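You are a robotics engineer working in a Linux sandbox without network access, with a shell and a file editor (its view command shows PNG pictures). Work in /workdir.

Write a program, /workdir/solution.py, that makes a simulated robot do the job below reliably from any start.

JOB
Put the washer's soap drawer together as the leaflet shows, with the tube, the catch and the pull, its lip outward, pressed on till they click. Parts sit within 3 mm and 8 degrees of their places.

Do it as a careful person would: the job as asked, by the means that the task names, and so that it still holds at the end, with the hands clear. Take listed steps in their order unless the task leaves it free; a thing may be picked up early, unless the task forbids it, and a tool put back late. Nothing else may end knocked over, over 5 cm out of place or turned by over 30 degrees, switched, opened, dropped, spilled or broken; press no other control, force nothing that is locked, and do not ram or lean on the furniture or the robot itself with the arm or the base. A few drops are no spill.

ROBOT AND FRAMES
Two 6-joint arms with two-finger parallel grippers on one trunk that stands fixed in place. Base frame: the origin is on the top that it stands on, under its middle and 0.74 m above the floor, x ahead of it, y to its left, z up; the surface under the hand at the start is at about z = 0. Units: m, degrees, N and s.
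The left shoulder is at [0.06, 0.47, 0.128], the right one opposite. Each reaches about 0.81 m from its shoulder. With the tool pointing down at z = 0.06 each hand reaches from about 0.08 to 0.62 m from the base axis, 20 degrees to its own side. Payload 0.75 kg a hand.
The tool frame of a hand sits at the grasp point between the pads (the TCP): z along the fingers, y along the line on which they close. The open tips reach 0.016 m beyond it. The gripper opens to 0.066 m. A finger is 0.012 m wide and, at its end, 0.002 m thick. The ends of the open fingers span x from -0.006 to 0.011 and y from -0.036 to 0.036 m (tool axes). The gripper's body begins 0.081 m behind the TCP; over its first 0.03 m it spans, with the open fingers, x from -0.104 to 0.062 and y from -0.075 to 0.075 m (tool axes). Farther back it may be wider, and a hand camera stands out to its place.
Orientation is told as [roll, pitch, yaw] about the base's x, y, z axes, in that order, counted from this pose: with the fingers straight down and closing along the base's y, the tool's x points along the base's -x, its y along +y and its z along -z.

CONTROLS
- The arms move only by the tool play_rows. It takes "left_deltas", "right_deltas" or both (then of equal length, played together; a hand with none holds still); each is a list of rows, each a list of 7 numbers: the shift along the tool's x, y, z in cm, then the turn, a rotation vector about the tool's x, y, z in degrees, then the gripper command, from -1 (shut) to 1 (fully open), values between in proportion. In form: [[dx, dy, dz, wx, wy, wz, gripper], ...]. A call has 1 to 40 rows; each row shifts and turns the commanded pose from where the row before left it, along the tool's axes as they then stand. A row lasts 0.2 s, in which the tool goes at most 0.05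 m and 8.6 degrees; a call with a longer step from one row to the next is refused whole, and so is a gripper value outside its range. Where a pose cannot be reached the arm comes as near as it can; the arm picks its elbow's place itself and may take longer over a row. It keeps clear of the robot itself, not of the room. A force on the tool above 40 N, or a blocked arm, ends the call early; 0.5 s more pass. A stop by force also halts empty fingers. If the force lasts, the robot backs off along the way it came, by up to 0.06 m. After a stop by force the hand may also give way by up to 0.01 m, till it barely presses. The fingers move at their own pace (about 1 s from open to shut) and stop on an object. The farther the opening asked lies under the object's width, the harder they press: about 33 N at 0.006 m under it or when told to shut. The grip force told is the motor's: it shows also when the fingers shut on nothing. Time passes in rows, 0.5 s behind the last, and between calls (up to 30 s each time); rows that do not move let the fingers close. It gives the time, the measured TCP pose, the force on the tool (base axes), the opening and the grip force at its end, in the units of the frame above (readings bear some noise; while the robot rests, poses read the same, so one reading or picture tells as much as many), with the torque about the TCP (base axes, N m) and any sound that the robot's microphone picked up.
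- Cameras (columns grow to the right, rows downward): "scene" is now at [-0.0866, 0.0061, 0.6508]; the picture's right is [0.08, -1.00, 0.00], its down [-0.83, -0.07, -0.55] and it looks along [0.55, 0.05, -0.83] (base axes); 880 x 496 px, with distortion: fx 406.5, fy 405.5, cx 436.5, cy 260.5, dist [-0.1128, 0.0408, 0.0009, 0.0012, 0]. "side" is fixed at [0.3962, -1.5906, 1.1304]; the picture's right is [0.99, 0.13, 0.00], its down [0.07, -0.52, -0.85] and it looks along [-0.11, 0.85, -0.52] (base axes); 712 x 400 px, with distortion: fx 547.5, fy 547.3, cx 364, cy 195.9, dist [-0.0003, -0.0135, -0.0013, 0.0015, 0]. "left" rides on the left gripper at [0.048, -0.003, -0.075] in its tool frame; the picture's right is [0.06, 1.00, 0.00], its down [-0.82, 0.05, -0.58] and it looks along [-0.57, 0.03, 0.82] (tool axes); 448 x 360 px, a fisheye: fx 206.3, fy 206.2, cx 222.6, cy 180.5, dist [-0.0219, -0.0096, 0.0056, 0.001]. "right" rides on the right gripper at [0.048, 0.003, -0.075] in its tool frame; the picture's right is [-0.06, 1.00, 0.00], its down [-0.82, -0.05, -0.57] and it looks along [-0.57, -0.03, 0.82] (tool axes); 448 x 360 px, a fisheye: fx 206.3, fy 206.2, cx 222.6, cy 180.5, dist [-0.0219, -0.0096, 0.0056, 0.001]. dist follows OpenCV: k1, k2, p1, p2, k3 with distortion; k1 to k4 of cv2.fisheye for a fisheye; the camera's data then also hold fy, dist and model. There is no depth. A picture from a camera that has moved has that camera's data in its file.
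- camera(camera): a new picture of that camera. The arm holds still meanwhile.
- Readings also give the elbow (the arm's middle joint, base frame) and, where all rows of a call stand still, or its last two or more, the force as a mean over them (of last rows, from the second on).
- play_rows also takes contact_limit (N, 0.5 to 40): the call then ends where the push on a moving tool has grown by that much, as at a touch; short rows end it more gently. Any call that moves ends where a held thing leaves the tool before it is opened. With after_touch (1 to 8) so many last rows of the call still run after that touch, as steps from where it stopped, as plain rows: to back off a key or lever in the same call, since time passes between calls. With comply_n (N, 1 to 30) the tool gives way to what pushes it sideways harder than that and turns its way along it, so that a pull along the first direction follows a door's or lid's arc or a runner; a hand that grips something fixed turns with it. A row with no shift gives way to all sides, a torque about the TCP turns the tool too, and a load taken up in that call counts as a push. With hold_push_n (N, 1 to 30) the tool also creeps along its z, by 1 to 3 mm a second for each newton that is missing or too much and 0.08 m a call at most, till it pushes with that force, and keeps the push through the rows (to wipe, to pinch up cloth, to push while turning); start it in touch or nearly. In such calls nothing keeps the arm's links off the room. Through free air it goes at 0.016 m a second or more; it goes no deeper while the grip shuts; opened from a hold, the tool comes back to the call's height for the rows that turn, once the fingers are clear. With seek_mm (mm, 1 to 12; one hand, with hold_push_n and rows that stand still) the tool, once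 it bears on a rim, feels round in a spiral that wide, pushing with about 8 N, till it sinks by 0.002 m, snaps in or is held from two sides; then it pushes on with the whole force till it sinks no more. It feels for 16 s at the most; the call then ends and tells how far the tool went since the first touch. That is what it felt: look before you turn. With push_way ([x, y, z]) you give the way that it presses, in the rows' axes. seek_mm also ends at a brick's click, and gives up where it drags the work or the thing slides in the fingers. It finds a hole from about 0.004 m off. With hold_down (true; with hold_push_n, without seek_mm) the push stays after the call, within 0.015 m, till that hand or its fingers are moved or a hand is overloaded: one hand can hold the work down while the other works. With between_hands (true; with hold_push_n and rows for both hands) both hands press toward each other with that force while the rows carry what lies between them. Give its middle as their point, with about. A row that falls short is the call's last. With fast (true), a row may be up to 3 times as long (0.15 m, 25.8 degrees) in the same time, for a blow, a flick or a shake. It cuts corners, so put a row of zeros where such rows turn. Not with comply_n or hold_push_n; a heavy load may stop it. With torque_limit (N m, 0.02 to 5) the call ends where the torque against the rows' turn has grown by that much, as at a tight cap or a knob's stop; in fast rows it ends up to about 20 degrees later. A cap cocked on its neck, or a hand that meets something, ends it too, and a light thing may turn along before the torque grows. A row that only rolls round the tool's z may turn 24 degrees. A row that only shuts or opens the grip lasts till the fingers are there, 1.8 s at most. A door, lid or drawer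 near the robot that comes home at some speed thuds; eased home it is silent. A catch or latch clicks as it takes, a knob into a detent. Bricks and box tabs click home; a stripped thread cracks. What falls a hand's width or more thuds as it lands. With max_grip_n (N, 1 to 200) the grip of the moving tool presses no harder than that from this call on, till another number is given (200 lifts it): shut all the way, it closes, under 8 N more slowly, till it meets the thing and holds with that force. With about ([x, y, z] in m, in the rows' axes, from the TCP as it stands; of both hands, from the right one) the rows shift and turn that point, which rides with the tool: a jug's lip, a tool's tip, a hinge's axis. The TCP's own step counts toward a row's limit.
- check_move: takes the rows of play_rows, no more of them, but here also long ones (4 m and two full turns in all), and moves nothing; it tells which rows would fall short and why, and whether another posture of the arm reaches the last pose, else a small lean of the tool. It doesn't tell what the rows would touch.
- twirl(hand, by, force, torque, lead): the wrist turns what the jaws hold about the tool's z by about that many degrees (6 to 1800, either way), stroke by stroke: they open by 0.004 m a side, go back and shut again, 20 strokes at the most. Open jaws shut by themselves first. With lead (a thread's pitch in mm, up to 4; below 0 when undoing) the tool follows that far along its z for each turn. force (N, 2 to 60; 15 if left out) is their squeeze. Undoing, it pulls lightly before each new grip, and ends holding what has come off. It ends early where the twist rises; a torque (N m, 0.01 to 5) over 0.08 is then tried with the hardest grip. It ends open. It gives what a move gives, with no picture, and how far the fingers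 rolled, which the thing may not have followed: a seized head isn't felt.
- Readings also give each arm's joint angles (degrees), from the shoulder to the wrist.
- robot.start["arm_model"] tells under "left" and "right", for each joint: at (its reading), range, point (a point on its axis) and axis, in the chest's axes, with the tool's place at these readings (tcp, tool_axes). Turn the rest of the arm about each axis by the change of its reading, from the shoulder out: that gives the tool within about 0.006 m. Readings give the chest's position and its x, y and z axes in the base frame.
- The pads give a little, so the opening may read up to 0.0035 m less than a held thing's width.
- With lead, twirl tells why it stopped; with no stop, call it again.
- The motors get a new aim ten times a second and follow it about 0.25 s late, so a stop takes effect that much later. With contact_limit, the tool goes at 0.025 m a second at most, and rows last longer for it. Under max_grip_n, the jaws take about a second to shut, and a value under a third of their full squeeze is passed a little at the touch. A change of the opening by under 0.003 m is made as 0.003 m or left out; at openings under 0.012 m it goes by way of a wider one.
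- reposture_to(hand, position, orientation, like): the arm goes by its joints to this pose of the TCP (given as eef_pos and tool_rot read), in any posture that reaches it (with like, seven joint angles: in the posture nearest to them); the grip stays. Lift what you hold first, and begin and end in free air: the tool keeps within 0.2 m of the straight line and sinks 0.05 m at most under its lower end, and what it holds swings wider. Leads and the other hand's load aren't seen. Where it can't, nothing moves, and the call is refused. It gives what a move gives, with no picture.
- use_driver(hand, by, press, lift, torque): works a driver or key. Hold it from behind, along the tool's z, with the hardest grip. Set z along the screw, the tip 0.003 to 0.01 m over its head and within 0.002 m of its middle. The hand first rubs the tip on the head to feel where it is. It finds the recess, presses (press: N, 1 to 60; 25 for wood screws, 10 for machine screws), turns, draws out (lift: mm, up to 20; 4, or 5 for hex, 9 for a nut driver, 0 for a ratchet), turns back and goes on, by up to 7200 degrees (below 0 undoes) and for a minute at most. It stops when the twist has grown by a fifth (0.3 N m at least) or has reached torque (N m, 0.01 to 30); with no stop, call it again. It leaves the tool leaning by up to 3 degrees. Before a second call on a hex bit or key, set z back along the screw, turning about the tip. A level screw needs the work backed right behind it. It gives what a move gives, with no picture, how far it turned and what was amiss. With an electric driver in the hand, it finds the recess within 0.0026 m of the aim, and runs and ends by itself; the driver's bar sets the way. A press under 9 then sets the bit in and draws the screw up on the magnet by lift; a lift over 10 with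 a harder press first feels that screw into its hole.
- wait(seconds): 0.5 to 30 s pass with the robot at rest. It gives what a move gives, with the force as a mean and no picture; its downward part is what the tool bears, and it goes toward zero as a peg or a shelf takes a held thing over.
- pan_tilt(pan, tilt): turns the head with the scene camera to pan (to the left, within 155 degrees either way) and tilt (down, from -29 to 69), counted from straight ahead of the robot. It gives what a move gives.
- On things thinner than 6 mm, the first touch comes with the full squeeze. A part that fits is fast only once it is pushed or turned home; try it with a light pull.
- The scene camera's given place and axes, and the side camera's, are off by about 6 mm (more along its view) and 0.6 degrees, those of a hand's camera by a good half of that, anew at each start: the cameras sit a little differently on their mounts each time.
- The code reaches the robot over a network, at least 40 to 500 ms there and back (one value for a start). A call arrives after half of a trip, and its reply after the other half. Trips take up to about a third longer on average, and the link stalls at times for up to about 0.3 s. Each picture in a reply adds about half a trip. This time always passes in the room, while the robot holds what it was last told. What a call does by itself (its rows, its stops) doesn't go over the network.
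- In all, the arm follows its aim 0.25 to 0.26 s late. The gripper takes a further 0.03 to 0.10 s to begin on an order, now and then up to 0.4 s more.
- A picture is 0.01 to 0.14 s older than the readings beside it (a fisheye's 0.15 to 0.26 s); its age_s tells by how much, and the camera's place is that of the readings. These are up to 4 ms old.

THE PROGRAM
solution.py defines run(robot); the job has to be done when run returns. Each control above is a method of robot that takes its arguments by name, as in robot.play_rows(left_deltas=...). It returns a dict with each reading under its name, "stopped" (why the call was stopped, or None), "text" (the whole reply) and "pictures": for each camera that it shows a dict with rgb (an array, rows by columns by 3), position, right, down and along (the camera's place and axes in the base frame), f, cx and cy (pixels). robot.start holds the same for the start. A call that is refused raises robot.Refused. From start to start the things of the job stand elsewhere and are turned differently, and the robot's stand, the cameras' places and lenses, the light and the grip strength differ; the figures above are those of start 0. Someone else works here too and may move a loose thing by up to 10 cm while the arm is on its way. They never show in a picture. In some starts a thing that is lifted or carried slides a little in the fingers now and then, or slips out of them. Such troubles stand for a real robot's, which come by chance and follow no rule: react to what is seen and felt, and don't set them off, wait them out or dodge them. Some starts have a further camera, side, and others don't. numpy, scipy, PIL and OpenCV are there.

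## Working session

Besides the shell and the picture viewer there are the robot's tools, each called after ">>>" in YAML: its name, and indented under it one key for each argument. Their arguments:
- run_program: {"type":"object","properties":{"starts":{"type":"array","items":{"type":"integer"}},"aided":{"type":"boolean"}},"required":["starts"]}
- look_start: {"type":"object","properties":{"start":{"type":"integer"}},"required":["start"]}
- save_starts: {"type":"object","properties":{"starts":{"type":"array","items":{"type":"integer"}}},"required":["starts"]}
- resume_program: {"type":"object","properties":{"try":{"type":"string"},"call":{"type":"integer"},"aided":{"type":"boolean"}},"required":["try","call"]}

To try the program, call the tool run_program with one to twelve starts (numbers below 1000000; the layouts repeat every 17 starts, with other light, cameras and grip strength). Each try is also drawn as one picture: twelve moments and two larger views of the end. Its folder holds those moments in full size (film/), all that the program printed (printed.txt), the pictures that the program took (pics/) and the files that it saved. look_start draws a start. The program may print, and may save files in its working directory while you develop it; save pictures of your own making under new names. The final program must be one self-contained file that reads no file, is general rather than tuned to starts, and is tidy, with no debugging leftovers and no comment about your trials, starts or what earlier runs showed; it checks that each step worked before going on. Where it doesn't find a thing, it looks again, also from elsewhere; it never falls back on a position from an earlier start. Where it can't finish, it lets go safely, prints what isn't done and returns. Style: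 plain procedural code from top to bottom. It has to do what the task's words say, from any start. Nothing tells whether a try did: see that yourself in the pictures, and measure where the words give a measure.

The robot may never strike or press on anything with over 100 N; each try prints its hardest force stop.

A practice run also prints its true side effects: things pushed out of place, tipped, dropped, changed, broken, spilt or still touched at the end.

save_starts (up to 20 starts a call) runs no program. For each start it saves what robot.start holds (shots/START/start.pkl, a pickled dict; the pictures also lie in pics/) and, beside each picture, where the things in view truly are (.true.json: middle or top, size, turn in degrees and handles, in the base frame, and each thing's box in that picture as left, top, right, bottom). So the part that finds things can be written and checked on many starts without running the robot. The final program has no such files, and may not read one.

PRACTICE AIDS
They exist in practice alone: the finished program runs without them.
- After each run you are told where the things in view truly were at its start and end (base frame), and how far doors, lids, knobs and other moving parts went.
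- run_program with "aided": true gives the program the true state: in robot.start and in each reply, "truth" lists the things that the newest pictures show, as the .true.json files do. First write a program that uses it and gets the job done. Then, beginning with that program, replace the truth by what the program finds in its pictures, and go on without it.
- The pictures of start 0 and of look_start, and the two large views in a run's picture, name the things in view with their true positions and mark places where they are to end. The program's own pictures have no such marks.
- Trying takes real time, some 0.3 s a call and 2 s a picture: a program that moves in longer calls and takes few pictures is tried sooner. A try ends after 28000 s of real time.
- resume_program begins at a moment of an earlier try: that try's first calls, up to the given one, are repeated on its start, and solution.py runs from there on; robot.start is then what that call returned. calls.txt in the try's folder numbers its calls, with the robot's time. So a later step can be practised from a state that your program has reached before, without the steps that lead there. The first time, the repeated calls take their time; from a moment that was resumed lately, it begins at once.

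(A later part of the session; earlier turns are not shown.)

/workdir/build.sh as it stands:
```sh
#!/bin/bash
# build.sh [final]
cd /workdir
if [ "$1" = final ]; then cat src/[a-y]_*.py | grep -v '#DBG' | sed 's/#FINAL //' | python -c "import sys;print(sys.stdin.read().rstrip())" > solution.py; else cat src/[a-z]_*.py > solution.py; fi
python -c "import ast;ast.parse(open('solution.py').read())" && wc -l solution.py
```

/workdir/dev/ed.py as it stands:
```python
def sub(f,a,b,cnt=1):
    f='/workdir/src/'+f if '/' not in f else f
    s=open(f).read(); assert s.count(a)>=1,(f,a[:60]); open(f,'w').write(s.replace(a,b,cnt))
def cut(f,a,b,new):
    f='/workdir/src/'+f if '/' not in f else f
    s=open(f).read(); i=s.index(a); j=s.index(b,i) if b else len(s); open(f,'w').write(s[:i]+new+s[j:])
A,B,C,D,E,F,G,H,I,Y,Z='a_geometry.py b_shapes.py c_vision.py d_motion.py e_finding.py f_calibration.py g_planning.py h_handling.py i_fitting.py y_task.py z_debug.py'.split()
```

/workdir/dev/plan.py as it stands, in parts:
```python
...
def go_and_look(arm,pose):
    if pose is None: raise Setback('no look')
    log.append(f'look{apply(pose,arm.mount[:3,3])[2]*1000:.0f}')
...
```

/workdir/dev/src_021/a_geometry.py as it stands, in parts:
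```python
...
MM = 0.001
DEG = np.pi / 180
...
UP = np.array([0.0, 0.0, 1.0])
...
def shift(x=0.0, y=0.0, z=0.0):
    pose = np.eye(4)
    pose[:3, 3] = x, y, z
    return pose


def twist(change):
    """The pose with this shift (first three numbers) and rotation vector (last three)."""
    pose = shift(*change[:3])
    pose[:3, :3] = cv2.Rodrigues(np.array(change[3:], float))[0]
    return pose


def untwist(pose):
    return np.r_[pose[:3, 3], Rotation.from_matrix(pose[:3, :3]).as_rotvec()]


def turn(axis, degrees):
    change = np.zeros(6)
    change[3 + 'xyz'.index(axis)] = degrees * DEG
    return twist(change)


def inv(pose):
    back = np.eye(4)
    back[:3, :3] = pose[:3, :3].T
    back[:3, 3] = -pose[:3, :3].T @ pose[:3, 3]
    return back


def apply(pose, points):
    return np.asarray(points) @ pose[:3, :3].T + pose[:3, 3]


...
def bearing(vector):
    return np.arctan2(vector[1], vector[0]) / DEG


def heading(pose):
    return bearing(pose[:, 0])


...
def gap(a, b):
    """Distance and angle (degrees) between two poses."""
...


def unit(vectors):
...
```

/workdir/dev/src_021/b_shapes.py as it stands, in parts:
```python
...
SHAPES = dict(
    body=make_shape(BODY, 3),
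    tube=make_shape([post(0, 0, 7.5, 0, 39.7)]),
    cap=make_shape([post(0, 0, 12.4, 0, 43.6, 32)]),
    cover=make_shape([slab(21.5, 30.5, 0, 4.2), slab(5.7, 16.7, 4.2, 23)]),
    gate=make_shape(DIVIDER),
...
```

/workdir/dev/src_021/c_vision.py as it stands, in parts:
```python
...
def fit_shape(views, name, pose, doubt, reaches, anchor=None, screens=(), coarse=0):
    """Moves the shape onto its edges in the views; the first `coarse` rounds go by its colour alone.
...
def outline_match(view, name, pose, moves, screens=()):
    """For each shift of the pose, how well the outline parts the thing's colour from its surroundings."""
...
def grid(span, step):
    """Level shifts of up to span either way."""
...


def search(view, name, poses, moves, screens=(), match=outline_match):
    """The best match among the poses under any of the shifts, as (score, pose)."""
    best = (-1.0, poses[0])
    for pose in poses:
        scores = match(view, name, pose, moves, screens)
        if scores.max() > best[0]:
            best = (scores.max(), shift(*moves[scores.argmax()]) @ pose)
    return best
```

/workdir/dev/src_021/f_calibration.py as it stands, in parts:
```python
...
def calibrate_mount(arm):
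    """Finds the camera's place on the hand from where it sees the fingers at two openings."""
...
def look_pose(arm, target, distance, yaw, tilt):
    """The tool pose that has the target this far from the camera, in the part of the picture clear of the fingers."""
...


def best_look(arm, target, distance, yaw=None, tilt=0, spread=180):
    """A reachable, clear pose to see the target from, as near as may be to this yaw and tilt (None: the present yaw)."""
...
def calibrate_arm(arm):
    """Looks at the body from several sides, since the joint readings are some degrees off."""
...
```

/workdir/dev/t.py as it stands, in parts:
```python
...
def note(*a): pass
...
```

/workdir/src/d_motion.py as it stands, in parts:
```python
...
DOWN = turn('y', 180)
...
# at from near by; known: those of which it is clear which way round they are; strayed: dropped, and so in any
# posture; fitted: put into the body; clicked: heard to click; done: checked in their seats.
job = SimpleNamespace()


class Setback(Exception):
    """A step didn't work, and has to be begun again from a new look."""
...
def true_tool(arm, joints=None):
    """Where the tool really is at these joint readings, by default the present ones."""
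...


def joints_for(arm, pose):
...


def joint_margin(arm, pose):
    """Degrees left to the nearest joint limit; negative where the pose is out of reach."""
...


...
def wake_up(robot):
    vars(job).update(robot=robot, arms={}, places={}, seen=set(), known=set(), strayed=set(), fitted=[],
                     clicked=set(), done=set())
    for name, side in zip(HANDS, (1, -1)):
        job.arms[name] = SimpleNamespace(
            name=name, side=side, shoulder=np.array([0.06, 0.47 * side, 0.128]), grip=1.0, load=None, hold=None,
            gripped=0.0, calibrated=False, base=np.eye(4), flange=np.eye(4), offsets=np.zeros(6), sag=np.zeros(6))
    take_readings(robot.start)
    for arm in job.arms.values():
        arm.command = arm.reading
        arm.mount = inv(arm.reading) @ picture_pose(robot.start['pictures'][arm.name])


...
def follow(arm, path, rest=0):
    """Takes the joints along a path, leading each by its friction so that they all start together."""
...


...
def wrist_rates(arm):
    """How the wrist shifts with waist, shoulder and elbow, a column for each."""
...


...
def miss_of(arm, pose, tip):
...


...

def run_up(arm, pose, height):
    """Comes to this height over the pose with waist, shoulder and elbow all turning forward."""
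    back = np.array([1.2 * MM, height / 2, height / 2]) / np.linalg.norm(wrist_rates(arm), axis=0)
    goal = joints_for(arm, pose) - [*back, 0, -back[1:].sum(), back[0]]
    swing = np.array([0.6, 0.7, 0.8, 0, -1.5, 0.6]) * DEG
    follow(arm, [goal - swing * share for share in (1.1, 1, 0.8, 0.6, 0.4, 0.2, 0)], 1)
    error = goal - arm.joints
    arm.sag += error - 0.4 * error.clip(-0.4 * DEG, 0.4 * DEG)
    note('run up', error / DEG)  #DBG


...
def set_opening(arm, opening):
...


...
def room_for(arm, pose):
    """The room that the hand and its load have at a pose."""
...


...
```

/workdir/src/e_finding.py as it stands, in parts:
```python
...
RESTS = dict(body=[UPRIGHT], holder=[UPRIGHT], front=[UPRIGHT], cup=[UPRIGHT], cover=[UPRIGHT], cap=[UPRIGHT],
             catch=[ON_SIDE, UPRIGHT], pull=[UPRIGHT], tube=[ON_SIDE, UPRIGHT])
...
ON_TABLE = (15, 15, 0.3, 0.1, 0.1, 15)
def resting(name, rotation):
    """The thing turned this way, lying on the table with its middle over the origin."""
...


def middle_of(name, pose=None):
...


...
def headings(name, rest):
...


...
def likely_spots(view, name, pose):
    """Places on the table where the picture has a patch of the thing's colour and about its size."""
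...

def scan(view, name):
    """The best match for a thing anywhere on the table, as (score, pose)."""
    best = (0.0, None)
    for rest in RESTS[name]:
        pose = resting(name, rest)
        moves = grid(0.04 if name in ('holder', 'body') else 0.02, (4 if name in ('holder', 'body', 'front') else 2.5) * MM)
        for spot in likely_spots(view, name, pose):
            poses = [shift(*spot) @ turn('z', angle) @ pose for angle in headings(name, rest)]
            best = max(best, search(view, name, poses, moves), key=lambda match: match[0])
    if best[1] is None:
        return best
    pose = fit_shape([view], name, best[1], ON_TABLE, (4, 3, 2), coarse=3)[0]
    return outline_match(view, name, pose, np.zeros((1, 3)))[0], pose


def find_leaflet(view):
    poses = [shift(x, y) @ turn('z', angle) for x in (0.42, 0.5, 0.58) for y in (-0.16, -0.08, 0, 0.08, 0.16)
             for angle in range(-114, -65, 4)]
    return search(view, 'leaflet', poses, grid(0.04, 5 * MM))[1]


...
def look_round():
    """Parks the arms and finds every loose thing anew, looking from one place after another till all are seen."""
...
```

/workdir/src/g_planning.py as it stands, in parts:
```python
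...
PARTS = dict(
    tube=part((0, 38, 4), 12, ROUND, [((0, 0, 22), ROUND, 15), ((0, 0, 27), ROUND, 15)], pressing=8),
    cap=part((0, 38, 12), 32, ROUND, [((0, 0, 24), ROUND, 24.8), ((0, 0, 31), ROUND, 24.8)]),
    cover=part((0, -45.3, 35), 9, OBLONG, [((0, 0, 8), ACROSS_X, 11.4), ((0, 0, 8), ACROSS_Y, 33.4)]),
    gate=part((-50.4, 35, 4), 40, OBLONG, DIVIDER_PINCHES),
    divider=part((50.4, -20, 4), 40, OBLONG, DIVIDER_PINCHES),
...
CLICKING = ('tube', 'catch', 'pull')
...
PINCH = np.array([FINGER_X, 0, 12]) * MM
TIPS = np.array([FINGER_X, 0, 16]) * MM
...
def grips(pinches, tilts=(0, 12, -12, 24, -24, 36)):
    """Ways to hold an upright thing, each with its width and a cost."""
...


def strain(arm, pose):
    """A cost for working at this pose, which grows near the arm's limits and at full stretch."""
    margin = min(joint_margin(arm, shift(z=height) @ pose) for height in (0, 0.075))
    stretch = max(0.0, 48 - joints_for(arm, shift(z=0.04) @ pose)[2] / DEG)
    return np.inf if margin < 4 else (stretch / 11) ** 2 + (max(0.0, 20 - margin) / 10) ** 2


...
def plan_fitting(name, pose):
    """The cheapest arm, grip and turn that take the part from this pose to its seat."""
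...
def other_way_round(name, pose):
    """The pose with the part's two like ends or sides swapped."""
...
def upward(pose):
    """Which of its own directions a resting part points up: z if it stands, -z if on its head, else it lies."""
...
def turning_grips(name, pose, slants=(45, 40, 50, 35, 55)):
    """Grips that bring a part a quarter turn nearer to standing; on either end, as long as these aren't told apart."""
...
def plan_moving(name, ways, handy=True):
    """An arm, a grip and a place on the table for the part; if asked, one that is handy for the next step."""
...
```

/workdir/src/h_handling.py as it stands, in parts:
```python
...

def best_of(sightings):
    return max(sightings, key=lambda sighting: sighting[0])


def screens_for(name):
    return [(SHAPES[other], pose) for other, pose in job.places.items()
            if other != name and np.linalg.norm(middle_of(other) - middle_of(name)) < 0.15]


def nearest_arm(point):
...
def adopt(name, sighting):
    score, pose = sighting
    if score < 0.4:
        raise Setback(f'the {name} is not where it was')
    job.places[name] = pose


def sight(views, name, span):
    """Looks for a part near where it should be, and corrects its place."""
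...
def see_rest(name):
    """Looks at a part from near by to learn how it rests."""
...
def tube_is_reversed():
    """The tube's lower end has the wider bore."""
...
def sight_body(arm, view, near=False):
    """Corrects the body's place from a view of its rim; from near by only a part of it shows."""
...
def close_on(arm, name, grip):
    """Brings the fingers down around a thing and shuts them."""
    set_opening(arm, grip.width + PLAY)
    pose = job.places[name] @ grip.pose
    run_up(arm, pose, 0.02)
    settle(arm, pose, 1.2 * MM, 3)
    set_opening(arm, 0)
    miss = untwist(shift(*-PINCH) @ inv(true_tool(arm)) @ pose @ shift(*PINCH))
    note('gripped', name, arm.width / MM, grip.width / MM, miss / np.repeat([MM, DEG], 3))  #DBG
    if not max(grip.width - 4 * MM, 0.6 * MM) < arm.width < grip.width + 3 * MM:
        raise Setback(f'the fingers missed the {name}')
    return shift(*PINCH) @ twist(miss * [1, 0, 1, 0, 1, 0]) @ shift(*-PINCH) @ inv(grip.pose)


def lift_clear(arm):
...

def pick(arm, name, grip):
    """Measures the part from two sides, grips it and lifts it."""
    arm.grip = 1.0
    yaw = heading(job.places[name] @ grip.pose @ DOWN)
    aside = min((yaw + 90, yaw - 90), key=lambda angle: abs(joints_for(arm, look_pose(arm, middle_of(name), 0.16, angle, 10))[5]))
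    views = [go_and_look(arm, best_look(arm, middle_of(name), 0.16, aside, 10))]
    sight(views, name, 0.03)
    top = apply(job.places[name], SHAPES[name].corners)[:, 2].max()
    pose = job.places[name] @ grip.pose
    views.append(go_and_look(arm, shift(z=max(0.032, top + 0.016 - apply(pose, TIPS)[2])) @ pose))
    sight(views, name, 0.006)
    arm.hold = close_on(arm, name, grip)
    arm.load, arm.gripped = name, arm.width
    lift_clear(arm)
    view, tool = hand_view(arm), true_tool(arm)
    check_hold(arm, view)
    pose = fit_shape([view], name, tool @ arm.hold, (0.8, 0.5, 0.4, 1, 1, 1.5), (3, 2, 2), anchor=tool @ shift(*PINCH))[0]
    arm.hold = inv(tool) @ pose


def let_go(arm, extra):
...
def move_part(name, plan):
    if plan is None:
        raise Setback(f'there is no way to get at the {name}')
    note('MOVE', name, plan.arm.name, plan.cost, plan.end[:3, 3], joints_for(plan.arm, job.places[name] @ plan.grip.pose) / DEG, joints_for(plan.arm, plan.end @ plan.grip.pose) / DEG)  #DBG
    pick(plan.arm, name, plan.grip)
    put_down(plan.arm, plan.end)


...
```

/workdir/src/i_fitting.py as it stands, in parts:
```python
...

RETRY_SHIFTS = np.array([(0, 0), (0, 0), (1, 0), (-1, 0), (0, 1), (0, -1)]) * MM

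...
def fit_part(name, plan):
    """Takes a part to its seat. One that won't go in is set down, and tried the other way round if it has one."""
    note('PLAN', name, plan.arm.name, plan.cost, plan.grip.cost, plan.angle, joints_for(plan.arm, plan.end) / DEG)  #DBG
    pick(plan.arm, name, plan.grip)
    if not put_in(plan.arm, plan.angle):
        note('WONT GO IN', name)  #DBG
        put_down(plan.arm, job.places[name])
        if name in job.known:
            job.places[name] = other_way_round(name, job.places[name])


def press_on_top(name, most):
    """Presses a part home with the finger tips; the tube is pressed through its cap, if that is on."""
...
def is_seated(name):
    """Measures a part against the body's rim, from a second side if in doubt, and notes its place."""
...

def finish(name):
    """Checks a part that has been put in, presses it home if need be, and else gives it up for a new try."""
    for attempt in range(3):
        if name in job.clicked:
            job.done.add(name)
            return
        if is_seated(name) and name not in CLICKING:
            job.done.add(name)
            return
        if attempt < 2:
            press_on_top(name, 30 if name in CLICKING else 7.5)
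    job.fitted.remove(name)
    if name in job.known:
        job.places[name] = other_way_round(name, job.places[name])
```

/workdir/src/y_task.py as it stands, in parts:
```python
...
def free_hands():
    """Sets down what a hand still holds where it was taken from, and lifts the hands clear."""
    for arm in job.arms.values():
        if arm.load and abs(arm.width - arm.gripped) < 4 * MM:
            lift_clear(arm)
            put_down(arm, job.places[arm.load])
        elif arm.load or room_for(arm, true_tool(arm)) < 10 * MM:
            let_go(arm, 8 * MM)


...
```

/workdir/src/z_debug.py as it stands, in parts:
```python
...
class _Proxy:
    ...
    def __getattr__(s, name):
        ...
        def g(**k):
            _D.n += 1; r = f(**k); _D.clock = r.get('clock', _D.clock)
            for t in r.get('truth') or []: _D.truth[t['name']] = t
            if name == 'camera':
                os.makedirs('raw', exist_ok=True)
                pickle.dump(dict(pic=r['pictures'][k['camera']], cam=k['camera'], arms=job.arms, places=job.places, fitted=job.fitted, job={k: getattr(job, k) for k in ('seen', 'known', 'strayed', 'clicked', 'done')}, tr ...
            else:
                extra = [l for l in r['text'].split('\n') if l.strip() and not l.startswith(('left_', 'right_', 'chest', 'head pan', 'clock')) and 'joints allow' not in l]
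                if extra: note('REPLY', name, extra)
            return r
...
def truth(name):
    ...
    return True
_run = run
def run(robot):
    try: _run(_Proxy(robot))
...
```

View /workdir/pics/m.png

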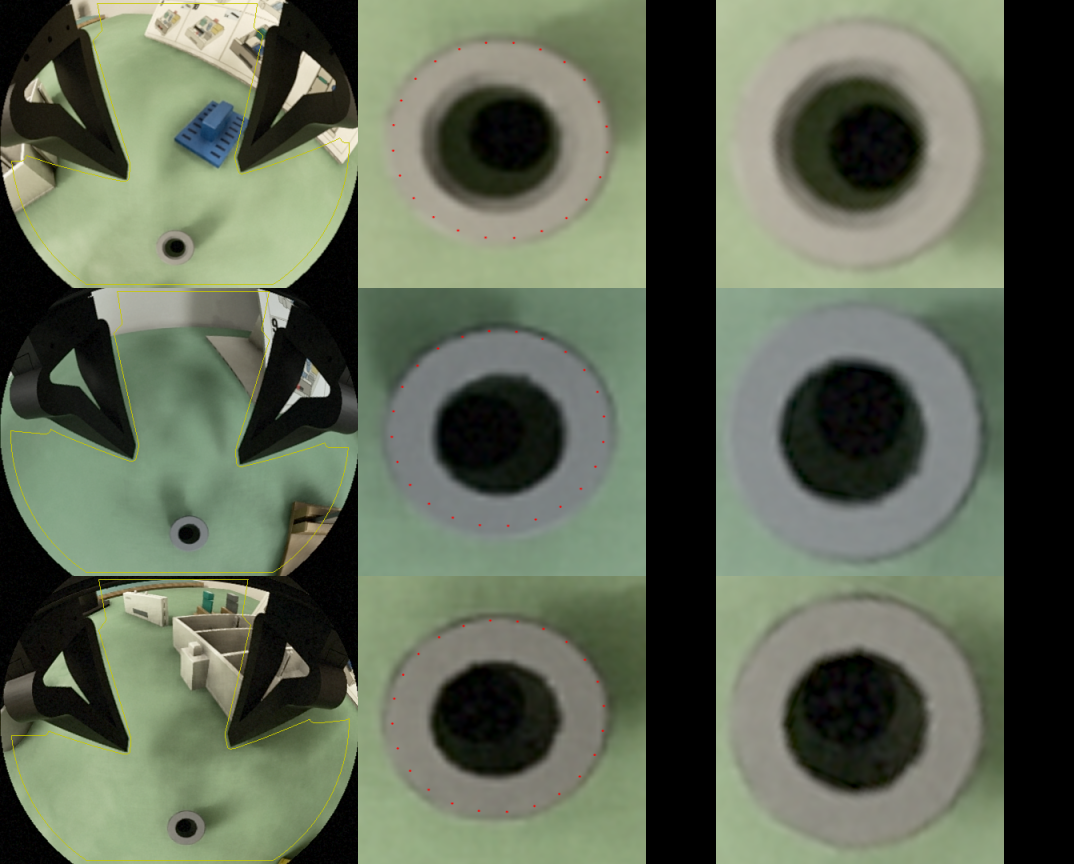

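```bash
cd /workdir && sed -n '/PLAN gate/,/peck/p' runs/022_start18/notes.txt | grep -vE "shown|locate|travel" | sed 's/  */ /g; s/\[ /[/g' | cut -c1-200 | tail -22; echo; sed -n '/PLAN divider/,/peck/p' runs/022_start20/notes.txt | grep -vE "shown|locate|travel" | sed 's/  */ /g; s/\[ /[/g' | cut -c1-200 | tail -22; grep -h -B1 "HOLD CH" runs/022_*/notes.txt | grep hold | sed 's/  */ /g; s/\[ /[/g'
```

```text
[264 433s] hold gate [0.22 0.03 -0.27 -0.04 0.43 -0.14] 10.80 0.97 0.78
[266 436s] hold gate [0.37 0.06 -0.5 0.12 0.46 0.03] 10.80 0.95 0.98
[266 436s] body far [0.2 0.03 0.12 -0.04 -0.1 0.01] 0.97
[268 440s] run up [0.16 -0.89 0.42 -0.2 -0.08 0.1 ]
[269 442s] run up [0.08 -0.1 0.37 -0.11 -0.11 -0.15]
[270 442s] hold gate [0.51 0.04 -0.43 -0.04 2.71 -0.1 ] 10.80 0.99 0.72
[270 442s] body near [0.05 0.4 -0.12 -0.01 -0.01 -0. ] 0.95
[271 444s] run up [0.04 0.04 0.14 -0.01 -0.05 0.01]
[276 449s] settle [0.7 1.5 -9.8] [0.3 -0.1 -6.6] [0.1 -0.2 -4. ] [0.6 -0.2 -1.5] [0.3 -0.2 -1.2] [-0.2 -0.6 -0.7]
[277 451s] run up [0.13 0.46 -0.82 -0.12 0.41 0.03]
[280 454s] settle [2.7 1.9 -8.7] [2.2 0.7 -5.5] [1.8 0.2 -3.5] [2.1 0.2 0.9]
[281 457s] run up [-0.08 0.3 -0.57 -0.1 0.52 0.01]
[286 461s] settle [1.2 -0. -8.5] [0.9 -0.4 -5.6] [-0.3 -0.2 -3.6] [-0.6 -0.4 -2.6] [-1.2 -0.4 -2.1] [-1.2 -0.3 -1. ]
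[287 464s] run up [0. 0.12 -0.25 0.12 -0.27 -0.02]
[289 466s] settle [3.4 1.8 -8.6] [1.8 0.1 -6.5] [1.8 -0.2 -1.1]
[289 466s] hover [-0.06 -1.81 43.12 -0.58 -0.12 0.01]
[290 467s] lower [0.07 -0.53 -10.53] 0.91 [-1.5 3.2 -0.3]
[291 468s] lower [-0.24 -0.03 -8.93] 1.81 [-1.7 4.7 0.1]
[292 468s] lower [-0.8 0.95 -7.93] 3.31 [-1.2 2.6 0.2]
[293 470s] lower [-1.41 2.56 -7.06] 4.94 [0.3 -2.7 6.9]
[294 470s] lower [-1.57 3.07 -7.08] 7.46 [0.3 -1.1 10.7]
[294 470s] peck 7.08 [-0.53 3.4 38.08 0.33 -0.09 0.04] [0.3 -1.1 10.7] TRUE [-51.17 38.1 ] z[0.042, 0.098] tilt 0 yaw 1.0 body [0.191, -0.013] -162.0

[306 520s] hold divider [0.57 0.08 -1. -0.66 1.1 0.26] 10.90 0.97 0.61
[308 523s] hold divider [0.48 -0. -0.17 0.38 1.03 0.4 ] 10.90 0.86 0.55
[308 523s] body far [-1.67 0.43 0.32 0. -0.05 0.63] 0.91
[310 526s] run up [0.26 -0.31 -0.78 -0.39 0.59 0.02]
[311 529s] run up [0.04 0.13 0.2 0.02 -0.17 -0.2 ]
[312 529s] hold divider [0.26 -0.02 -0.13 0. -0.04 0.11] 10.90 0.87 0.54
[312 529s] body near [0.03 -0.1 0.19 -0. -0. 0. ] 0.92
[313 531s] run up [0.09 0.4 -0.71 -0.15 0.34 0.23]
[318 536s] settle [2.6 1.4 -8.8] [2.5 0.2 -4.3] [1.3 0.2 -2.8] [-0. 0.2 -2.7] [-1.1 -0.2 -1.5] [-1. -0.2 0.5]
[319 538s] run up [-0.04 -0.28 0.06 -0.02 0.18 0. ]
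[323 542s] settle [0.6 0.8 -6.4] [0.5 0.4 -4.8] [-0.4 -0.3 -4.8] [-0.5 -0.3 -2.3] [-0.8 -0.8 -0.9]
[324 545s] run up [-0.07 0.29 0.03 -0.04 -0.28 -0.21]
[328 549s] settle [2. 0.3 -11.6] [1. 0.4 -9. ] [-0.4 0.4 -4.6] [-1.3 0.3 -3. ] [-0.8 0.1 -0.8]
[329 551s] run up [-0.07 -0.06 -0.32 -0.01 0.02 -0.14]
[332 554s] settle [2.8 0.5 -6.5] [2.6 0.6 -4.1] [1.4 0.4 -3.6] [0.6 0.3 -1.1]
[332 554s] hover [-0.11 0.62 43.13 0.44 -0.12 -0.09]
[333 555s] lower [0.22 -0.12 -9.64] 0.01 [-3.1 5.4 -0.7]
[334 556s] lower [-0.81 2.01 -8.31] 1.18 [0.2 0.3 0.7]
[335 557s] lower [-1.87 2.28 -7.11] 2.48 [-0.1 -1.8 4.8]
[336 558s] lower [-2.02 2.33 -7.02] 4.90 [2. -0.4 10.1]
[337 559s] lower [-2.29 2.84 -7.01] 7.39 [1. 1.1 10.8]
[337 559s] peck 7.01 [-0.35 -3.63 38.01 -0.36 0.06 -0.01] [1. 1.1 10.8] TRUE [49.5 -22.22] z[0.042, 0.098] tilt 1 yaw -180.0 body [0.249, -0.037] 45.0
[95 182s] hold tube [0.1 -0.11 2.08 0.12 -0.53 0.06] 14.60 0.61 0.65
[127 235s] hold tube [-0.47 -0.23 -2.03 -0.53 -0.79 0.17] 14.60 1.00 1.00
[341 542s] hold divider [-0.22 0.3 -4.23 -0.2 -0.33 1.14] 10.80 0.92 0.92
[76 175s] hold tube [0.72 -0.08 2.01 0.29 0.68 0.03] 14.70 1.00 0.92
[625 1035s] hold pull [-0.03 0.01 -2.76 -0.63 0.04 -0.05] 18.50 1.00 1.00
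[135 297s] hold tube [-0.2 0.18 0.13 1.11 3.44 -0.16] 14.70 0.84 0.53
```

```bash
cd /workdir && python - <<'EOF'
exec(open('/workdir/dev/ed.py').read())
cut(D,'def run_up(arm, pose, height):','    follow(arm, [goal - swing','''def run_up(arm, pose, height):
    """Comes to this height over the pose with waist, shoulder and elbow all turning forward."""
    rates = wrist_rates(arm)
    above = shift(*-unit(rates.T).T @ [1.2 * MM, height / 2, height / 2]) @ pose
    goal = joints_for(arm, above)
    swing = goal - joints_for(arm, shift(*-rates @ np.array([0.6, 0.7, 0.8]) * DEG) @ above)
''')
sub(D,"clicked=set(), done=set())","clicked=set(), done=set(), missed=[], absent=[])")
sub(D,"done: checked in their seats.\n","done: checked in their seats.\n# missed: tool poses at which a grip failed; absent: (name, place) where a thing was looked for in vain.\n")
sub(G,'''    """A cost for working at this pose, which grows near the arm's limits and at full stretch."""''','''    """A cost for working at this pose, which grows near the arm's limits, at full stretch and where a grip has failed."""''')
sub(G,'''    return np.inf if margin < 4 else (stretch / 11) ** 2 + (max(0.0, 20 - margin) / 10) ** 2
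''','''    failures = sum(np.all(np.less(gap(pose, missed), (0.02, 20))) for missed in job.missed)
    return np.inf if margin < 4 else (stretch / 11) ** 2 + (max(0.0, 20 - margin) / 10) ** 2 + 2 * failures
''')
cut(H,"    set_opening(arm, 0)\n    miss =","    return shift(*PINCH) @ twist(miss",'''    if np.linalg.norm(miss_of(arm, pose, PINCH)) < 5 * MM:
        set_opening(arm, 0)
    miss = untwist(shift(*-PINCH) @ inv(true_tool(arm)) @ pose @ shift(*PINCH))
    note('gripped', name, arm.width / MM, grip.width / MM, miss / np.repeat([MM, DEG], 3))  #DBG
    if not max(grip.width - 4 * MM, 0.6 * MM) < arm.width < grip.width + 3 * MM:
        job.missed.append(pose)
        raise Setback(f'the fingers missed the {name}')
''')
sub(H,'''    if score < 0.4:
        raise Setback(f'the {name} is not where it was')
    job.places[name] = pose''','''    if score < 0.45:
        job.absent.append((name, middle_of(name)))
        raise Setback(f'the {name} is not where it was')
    job.places[name] = pose''')
cut(E,'def scan(view, name):','def find_leaflet','''def discredit(name, pose):
    """What is taken off a match's score at a place where the thing has been looked for in vain."""
    return 0.22 * sum(other == name and np.linalg.norm(place - middle_of(name, pose)) < 0.03 for other, place in job.absent)


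def scan(view, name):
    """The best match for a thing anywhere on the table, as (score, pose)."""
    matches = []
    for rest in RESTS[name]:
        pose = resting(name, rest)
        moves = grid(0.04 if name in ('holder', 'body') else 0.02, (4 if name in ('holder', 'body', 'front') else 2.5) * MM)
        for spot in likely_spots(view, name, pose):
            score, match = search(view, name, [shift(*spot) @ turn('z', angle) @ pose for angle in headings(name, rest)], moves)
            matches.append((score - discredit(name, match), match))
    if not matches:
        return 0.0, None
    pose = fit_shape([view], name, best_of(matches)[1], ON_TABLE, (4, 3, 2), coarse=3)[0]
    return outline_match(view, name, pose, np.zeros((1, 3)))[0] - discredit(name, pose), pose


''')
cut(H,'def best_of(sightings):','def screens_for','')
cut(C,'def search(view',None,'''def best_of(matches):
    """The (score, pose) pair with the highest score."""
    return max(matches, key=lambda match: match[0])


def search(view, name, poses, moves, screens=(), match=outline_match):
    """The best match among the poses under any of the shifts, as (score, pose)."""
    scores = [match(view, name, pose, moves, screens) for pose in poses]
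    return best_of((score.max(), shift(*moves[score.argmax()]) @ pose) for score, pose in zip(scores, poses))


''')
cut(H,'def pick(arm, name, grip):','    lift_clear(arm)\n    view, tool','''def pick(arm, name, grip):
    """Measures the part from two sides, or the body if the part is in it, grips it and lifts it."""
    arm.grip = 1.0
    yaw = heading(job.places[name] @ grip.pose @ DOWN)
    aside = min((yaw + 90, yaw - 90), key=lambda angle: abs(joints_for(arm, look_pose(arm, middle_of(name), 0.16, angle, 10))[5]))
    views = []
    if name not in job.fitted:
        views.append(go_and_look(arm, best_look(arm, middle_of(name), 0.16, aside, 10)))
        sight(views, name, 0.03)
    top = apply(job.places[name], SHAPES[name].corners)[:, 2].max()
    pose = job.places[name] @ grip.pose
    views.append(go_and_look(arm, shift(z=max(0.032, top + 0.016 - apply(pose, TIPS)[2])) @ pose))
    if name in job.fitted:
        sight_body(arm, views[-1])
    else:
        sight(views, name, 0.006)
    arm.hold = close_on(arm, name, grip)
    arm.load, arm.gripped = name, arm.width
    job.fitted = [other for other in job.fitted if other != name]
''')
sub(I,"RETRY_SHIFTS = np.array([(0, 0), (0, 0), (1, 0), (-1, 0), (0, 1), (0, -1)]) * MM","RETRY_SHIFTS = np.array([(0, 0), (0, 0), (0, 0), (1, 0), (-1, 0), (0, 1), (0, -1), (0, 0)]) * MM")
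cut(I,'def finish(name):',None,'''def finish(name):
    """Checks a part that has been put in, presses it home if need be, and else takes it out for a new try."""
    for attempt in range(3):
        if name in job.clicked or is_seated(name) and name not in CLICKING:
            job.done.add(name)
            return
        if attempt < 2:
            press_on_top(name, 30 if name in CLICKING else 7.5)
    if name == 'tube' and 'cap' not in job.fitted:
        # On its head the tube slips over its spigot too, but without a click.
        move_part(name, plan_moving(name, grips(PARTS[name].pinches), False))
        job.places[name] = other_way_round(name, job.places[name])
        job.seen.add(name)
        job.known.add(name)
    else:
        fit_part(name, plan_fitting(name, job.places[name]))


''')
sub(I,"    note('PLAN', name,","    if plan is None:\n        raise Setback(f'there is no way to get at the {name}')\n    note('PLAN', name,")
sub(Z,"for k in ('seen',","for k in ('missed', 'absent', 'seen',")
sub(Z,"_run = run\n","if os.path.exists('/workdir/dev/mode.py'): exec(open('/workdir/dev/mode.py').read())\n_run = run\n")
EOF
cat > dev/mode.py <<'EOF'
def run(robot):
    wake_up(robot); look_round()
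    name='tube'
    arm=nearest_arm(middle_of(name))
    for a in job.arms.values():
        if a is not arm: a.load='x'
    calibrate_mount(arm); calibrate_arm(arm)
    for a in job.arms.values():
        if a is not arm: a.load=None
    _wt=ways_to_take
    globals()['ways_to_take']=lambda pose,ways:[w for w in _wt(pose,ways) if w.arm is arm]
    globals()['nearest_arm']=lambda p:arm
    see_rest(name)
    for rnd in range(2):
        while not upward(job.places[name])[2] or (rnd and upward(job.places[name])[2]<0):
            move_part(name, plan_moving(name, turning_grips(name, job.places[name]), False) or plan_moving(name, turning_grips(name, job.places[name], (0,12,-12))))
        if upward(job.places[name])[2]<0: job.places[name]=other_way_round(name,job.places[name])
        tube_is_reversed()
        for sw in (-70,70):
            p=true_tool(arm); c=shift(*middle_of(name)); 
            spot=middle_of(name)*[1,1,0]
            q=shift(*spot+0.108*UP)@turn('z',bearing(spot-arm.shoulder)+sw)@DOWN@shift(*-arm.mount[:3,3])
            if joint_margin(arm,q)>3 and room_for(arm,q)>12*MM:
                go_and_look(arm,q); note('END tube extra',truth('tube'))
        job.known.add(name); job.places[name]=other_way_round(name,job.places[name])
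EOF
./build.sh
```

```text
1854 solution.py
```

>>> run_program:
  starts: [19,34,38,39,40,42]
  aided: true

```text
start 19: the program ran to its end; ended at 260 s after 114 calls; force stops 0; side effects: none; picture: runs/023_start19/film.png
truly, at the start (base frame, m): soap drawer body middle [0.341, 0.064, 0.022], turned -68.0 degrees; siphon cap middle [0.325, -0.342, 0.022], turned 159.0 degrees; softener cover middle [0.128, -0.019, 0.012], turned -40.0 degrees; liquid gate middle [0.292, 0.238, 0.033], turned -85.0 degrees; soak divider middle [0.345, 0.243, 0.033], turned -85.0 degrees; bleach cup middle [0.296, -0.09, 0.027], turned 24.0 degrees; drawer front middle [0.107, 0.201, 0.032], turned -83.0 degrees; siphon tube middle [0.215, -0.105, 0.008], turned -130.0 degrees; release catch middle [0.047, -0.193, 0.008], turned 79.0 degrees; drawer pull middle [0.441, 0.239, 0.007], turned 114.0 degrees; divider holder middle [0.319, 0.241, 0.011], turned -85.0 degrees; soap drawer leaflet middle [0.614, 0.034, 0.133], turned -84.0 degrees
truly, at the end (base frame, m): soap drawer body middle [0.341, 0.064, 0.022], turned -68.0 degrees; siphon cap middle [0.325, -0.342, 0.022], turned 159.0 degrees; softener cover middle [0.128, -0.019, 0.012], turned -40.0 degrees; liquid gate middle [0.292, 0.238, 0.033], turned -85.0 degrees; soak divider middle [0.345, 0.243, 0.033], turned -85.0 degrees; bleach cup middle [0.296, -0.09, 0.027], turned 24.0 degrees; drawer front middle [0.107, 0.201, 0.032], turned -83.0 degrees; siphon tube middle [0.183, -0.139, 0.02], turned 155.0 degrees; release catch middle [0.047, -0.193, 0.008], turned 79.0 degrees; drawer pull middle [0.441, 0.239, 0.007], turned 114.0 degrees; divider holder middle [0.319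, 0.241, 0.011], turned -85.0 degrees
real 302 cpu 19 calls 114

start 34: the program ran to its end; ended at 262 s after 138 calls; force stops 0; side effects: none; picture: runs/023_start34/film.png
truly, at the start (base frame, m): soap drawer body middle [0.274, 0.077, 0.022], turned 94.0 degrees; siphon cap middle [0.365, -0.229, 0.022], turned 48.0 degrees; softener cover middle [0.112, 0.013, 0.012], turned 8.0 degrees; liquid gate middle [0.349, 0.26, 0.033], turned -122.0 degrees; soak divider middle [0.395, 0.231, 0.033], turned -122.0 degrees; bleach cup middle [0.081, -0.255, 0.027], turned 88.0 degrees; drawer front middle [0.205, 0.278, 0.032], turned -76.0 degrees; siphon tube middle [0.426, -0.038, 0.008], turned 58.0 degrees; release catch middle [0.292, -0.064, 0.008], turned -63.0 degrees; drawer pull middle [0.378, 0.441, 0.007], turned -127.0 degrees; divider holder middle [0.372, 0.246, 0.011], turned -122.0 degrees; soap drawer leaflet middle [0.589, 0.029, 0.133], turned -94.0 degrees
truly, at the end (base frame, m): soap drawer body middle [0.274, 0.077, 0.022], turned 94.0 degrees; siphon cap middle [0.365, -0.229, 0.022], turned 48.0 degrees; softener cover middle [0.112, 0.013, 0.012], turned 8.0 degrees; liquid gate middle [0.349, 0.26, 0.033], turned -122.0 degrees; soak divider middle [0.395, 0.231, 0.033], turned -122.0 degrees; bleach cup middle [0.081, -0.255, 0.027], turned 88.0 degrees; drawer front middle [0.205, 0.278, 0.032], turned -76.0 degrees; siphon tube middle [0.329, -0.151, 0.02], turned 180.0 degrees; release catch middle [0.292, -0.064, 0.008], turned -63.0 degrees; drawer pull middle [0.378, 0.441, 0.007], turned -127.0 degrees; soap drawer leaflet middle [0.589, 0.029, 0.133], turned -94.0 degrees; divider holder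 middle [0.372, 0.246, 0.011], turned -122.0 degrees
real 308 cpu 25 calls 138

start 38: the program ran to its end; ended at 264 s after 134 calls; force stops 0; side effects: none; picture: runs/023_start38/film.png
truly, at the start (base frame, m): soap drawer body middle [0.188, -0.068, 0.022], turned -61.0 degrees; siphon cap middle [0.342, 0.0, 0.022], turned -118.0 degrees; softener cover middle [0.121, -0.274, 0.012], turned 82.0 degrees; liquid gate middle [0.251, 0.137, 0.033], turned -85.0 degrees; soak divider middle [0.304, 0.142, 0.033], turned -85.0 degrees; bleach cup middle [0.417, -0.073, 0.027], turned -37.0 degrees; drawer front middle [0.183, 0.251, 0.032], turned -85.0 degrees; siphon tube middle [0.251, -0.223, 0.008], turned 40.0 degrees; release catch middle [0.374, -0.225, 0.008], turned 25.0 degrees; drawer pull middle [-0.021, 0.167, 0.007], turned 62.0 degrees; divider holder middle [0.278, 0.14, 0.011], turned -85.0 degrees; soap drawer leaflet middle [0.578, -0.053, 0.133], turned -91.0 degrees
truly, at the end (base frame, m): 
of('tube') * [1, 1, 2])
                ~~~~~~~~~~~~^^^^^^^^
  File "solution.py", line 1341, in look_down_on
    sight([view], name, 0.008)
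    ~~~~~^^^^^^^^^^^^^^^^^^^^^
  File "solution.py", line 1319, in sight
    adopt(name, locate(views, name, [about_middle(name, job.places[name], turn('z', angle)) for angle in angles], span))
    ~~~~~^^^^^^^^^^^^^^^^^^^^^^^^^^^^^^^^^^^^^^^^^^^^^^^^^^^^^^^^^^^^^^^^^^^^^^^^^^^^^^^^^^^^^^^^^^^^^^^^^^^^^^^^^^^^^^^
  File "solution.py", line 1312, in adopt
    raise Setback(f'the {name} is not where it was')
<run_path>.Setback: the tube is not where it was

real 318 cpu 17 calls 134

start 39: the program ran to its end; ended at 313 s after 142 calls; force stops 0; side effects: none; picture: runs/023_start39/film.png
truly, at the start (base frame, m): soap drawer body middle [0.154, -0.039, 0.022], turned 93.0 degrees; siphon cap middle [0.053, -0.205, 0.022], turned 111.0 degrees; softener cover middle [0.271, -0.247, 0.012], turned -110.0 degrees; liquid gate middle [0.283, 0.039, 0.033], turned -90.0 degrees; soak divider middle [0.336, 0.039, 0.033], turned -90.0 degrees; bleach cup middle [0.392, -0.321, 0.027], turned -67.0 degrees; drawer front middle [0.059, 0.146, 0.032], turned -85.0 degrees; siphon tube middle [0.182, -0.226, 0.008], turned 109.0 degrees; release catch middle [0.04, -0.289, 0.008], turned -68.0 degrees; drawer pull middle [0.241, 0.275, 0.007], turned -117.0 degrees; divider holder middle [0.31, 0.039, 0.011], turned -90.0 degrees; soap drawer leaflet middle [0.5, 0.067, 0.133], turned -91.0 degrees
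truly, at the end (base frame, m): soap drawer body middle [0.154, -0.039, 0.022], turned 93.0 degrees; siphon cap middle [0.053, -0.205, 0.022], turned 111.0 degrees; softener cover middle [0.271, -0.247, 0.012], turned -110.0 degrees; liquid gate middle [0.283, 0.039, 0.033], turned -90.0 degrees; soak divider middle [0.336, 0.039, 0.033], turned -90.0 degrees; bleach cup middle [0.392, -0.321, 0.027], turned -67.0 degrees; drawer front middle [0.059, 0.146, 0.032], turned -85.0 degrees; siphon tube middle [0.187, -0.213, 0.02], turned 11.0 degrees; release catch middle [0.04, -0.289, 0.008], turned -68.0 degrees; drawer pull middle [0.241, 0.275, 0.007], turned -117.0 degrees; divider holder middle [0.31, 0.039, 0.011], turned -90.0 degrees; soap drawer leaflet middle [0.5, 0.067, 0.133], turned -91.0 degrees
real 361 cpu 23 calls 142

start 40: the program ran to its end; ended at 211 s after 110 calls; force stops 0; side effects: none; picture: runs/023_start40/film.png
truly, at the start (base frame, m): soap drawer body middle [0.28, 0.027, 0.022], turned -8.0 degrees; siphon cap middle [0.379, -0.219, 0.022], turned -172.0 degrees; softener cover middle [0.163, -0.236, 0.012], turned 179.0 degrees; liquid gate middle [0.341, 0.239, 0.033], turned -96.0 degrees; soak divider middle [0.394, 0.233, 0.033], turned -96.0 degrees; bleach cup middle [0.413, -0.305, 0.027], turned 14.0 degrees; drawer front middle [0.115, 0.171, 0.032], turned -115.0 degrees; siphon tube middle [0.278, -0.104, 0.008], turned 165.0 degrees; release catch middle [0.433, -0.122, 0.008], turned -89.0 degrees; drawer pull middle [0.236, 0.369, 0.007], turned 141.0 degrees; divider holder middle [0.367, 0.236, 0.011], turned -96.0 degrees; soap drawer leaflet middle [0.571, 0.154, 0.133], turned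 -102.0 degrees
truly, at the end (base frame, m): soap drawer body middle [0.28, 0.027, 0.022], turned -8.0 degrees; siphon cap middle [0.379, -0.219, 0.022], turned -172.0 degrees; softener cover middle [0.163, -0.236, 0.012], turned 179.0 degrees; liquid gate middle [0.341, 0.239, 0.033], turned -96.0 degrees; soak divider middle [0.394, 0.233, 0.033], turned -96.0 degrees; bleach cup middle [0.413, -0.305, 0.027], turned 14.0 degrees; drawer front middle [0.115, 0.171, 0.032], turned -115.0 degrees; siphon tube middle [0.261, -0.14, 0.02], turned 6.0 degrees; release catch middle [0.433, -0.122, 0.008], turned -89.0 degrees; drawer pull middle [0.236, 0.369, 0.007], turned 141.0 degrees; divider holder middle [0.367, 0.236, 0.011], turned -96.0 degrees; soap drawer leaflet middle [0.571, 0.154, 0.133], turned -102.0 degrees
real 250 cpu 16 calls 110

start 42: the program ran to its end; ended at 246 s after 134 calls; force stops 0; side effects: none; picture: runs/023_start42/film.png
truly, at the start (base frame, m): soap drawer body middle [0.259, -0.006, 0.022], turned 67.0 degrees; siphon cap middle [0.139, -0.176, 0.022], turned 83.0 degrees; softener cover middle [0.176, -0.283, 0.012], turned -160.0 degrees; liquid gate middle [0.25, 0.177, 0.033], turned -70.0 degrees; soak divider middle [0.301, 0.196, 0.033], turned -70.0 degrees; bleach cup middle [0.074, -0.143, 0.027], turned -37.0 degrees; drawer front middle [0.175, 0.257, 0.032], turned -100.0 degrees; siphon tube middle [0.255, -0.222, 0.008], turned 140.0 degrees; release catch middle [0.373, -0.168, 0.008], turned 72.0 degrees; drawer pull middle [0.033, 0.128, 0.007], turned 41.0 degrees; divider holder middle [0.275, 0.186, 0.011], turned -70.0 degrees; soap drawer leaflet middle [0.531, 0.087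, 0.133], turned -98.0 degrees
truly, at the end (base frame, m): soap drawer body middle [0.259, -0.006, 0.022], turned 67.0 degrees; siphon cap middle [0.139, -0.176, 0.022], turned 83.0 degrees; softener cover middle [0.176, -0.283, 0.012], turned -160.0 degrees; liquid gate middle [0.25, 0.177, 0.033], turned -70.0 degrees; soak divider middle [0.301, 0.196, 0.033], turned -70.0 degrees; bleach cup middle [0.073, -0.144, 0.027], turned -40.0 degrees; drawer front middle [0.175, 0.257, 0.032], turned -100.0 degrees; siphon tube middle [0.235, -0.224, 0.008], turned -84.0 degrees; release catch middle [0.373, -0.168, 0.008], turned 72.0 degrees; drawer pull middle [0.033, 0.128, 0.007], turned 41.0 degrees; divider holder middle [0.275, 0.186, 0.011], turned -70.0 degrees; soap drawer leaflet middle [0.531, 0.087, 0.133], turned -98.0 degrees
rm, pose, 0.012)
    ~~~~~~^^^^^^^^^^^^^^^^^^
  File "solution.py", line 604, in run_up
    follow(arm, [goal - swing * share for share in (1.1, 1, 0.8, 0.6, 0.4, 0.2, 0)], 1)
    ~~~~~~^^^^^^^^^^^^^^^^^^^^^^^^^^^^^^^^^^^^^^^^^^^^^^^^^^^^^^^^^^^^^^^^^^^^^^^^^^^^^
  File "solution.py", line 559, in follow
    play(arm, commands + commands[-1:] * rest)
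    ~~~~^^^^^^^^^^^^^^^^^^^^^^^^^^^^^^^^^^^^^^
  File "solution.py", line 547, in play
    raise Setback(reply['stopped'])
<run_path>.Setback: stopped in row 4 (right hand): the held thing left the tool; the commanded pose is now the measured one

real 295 cpu 16 calls 134
```

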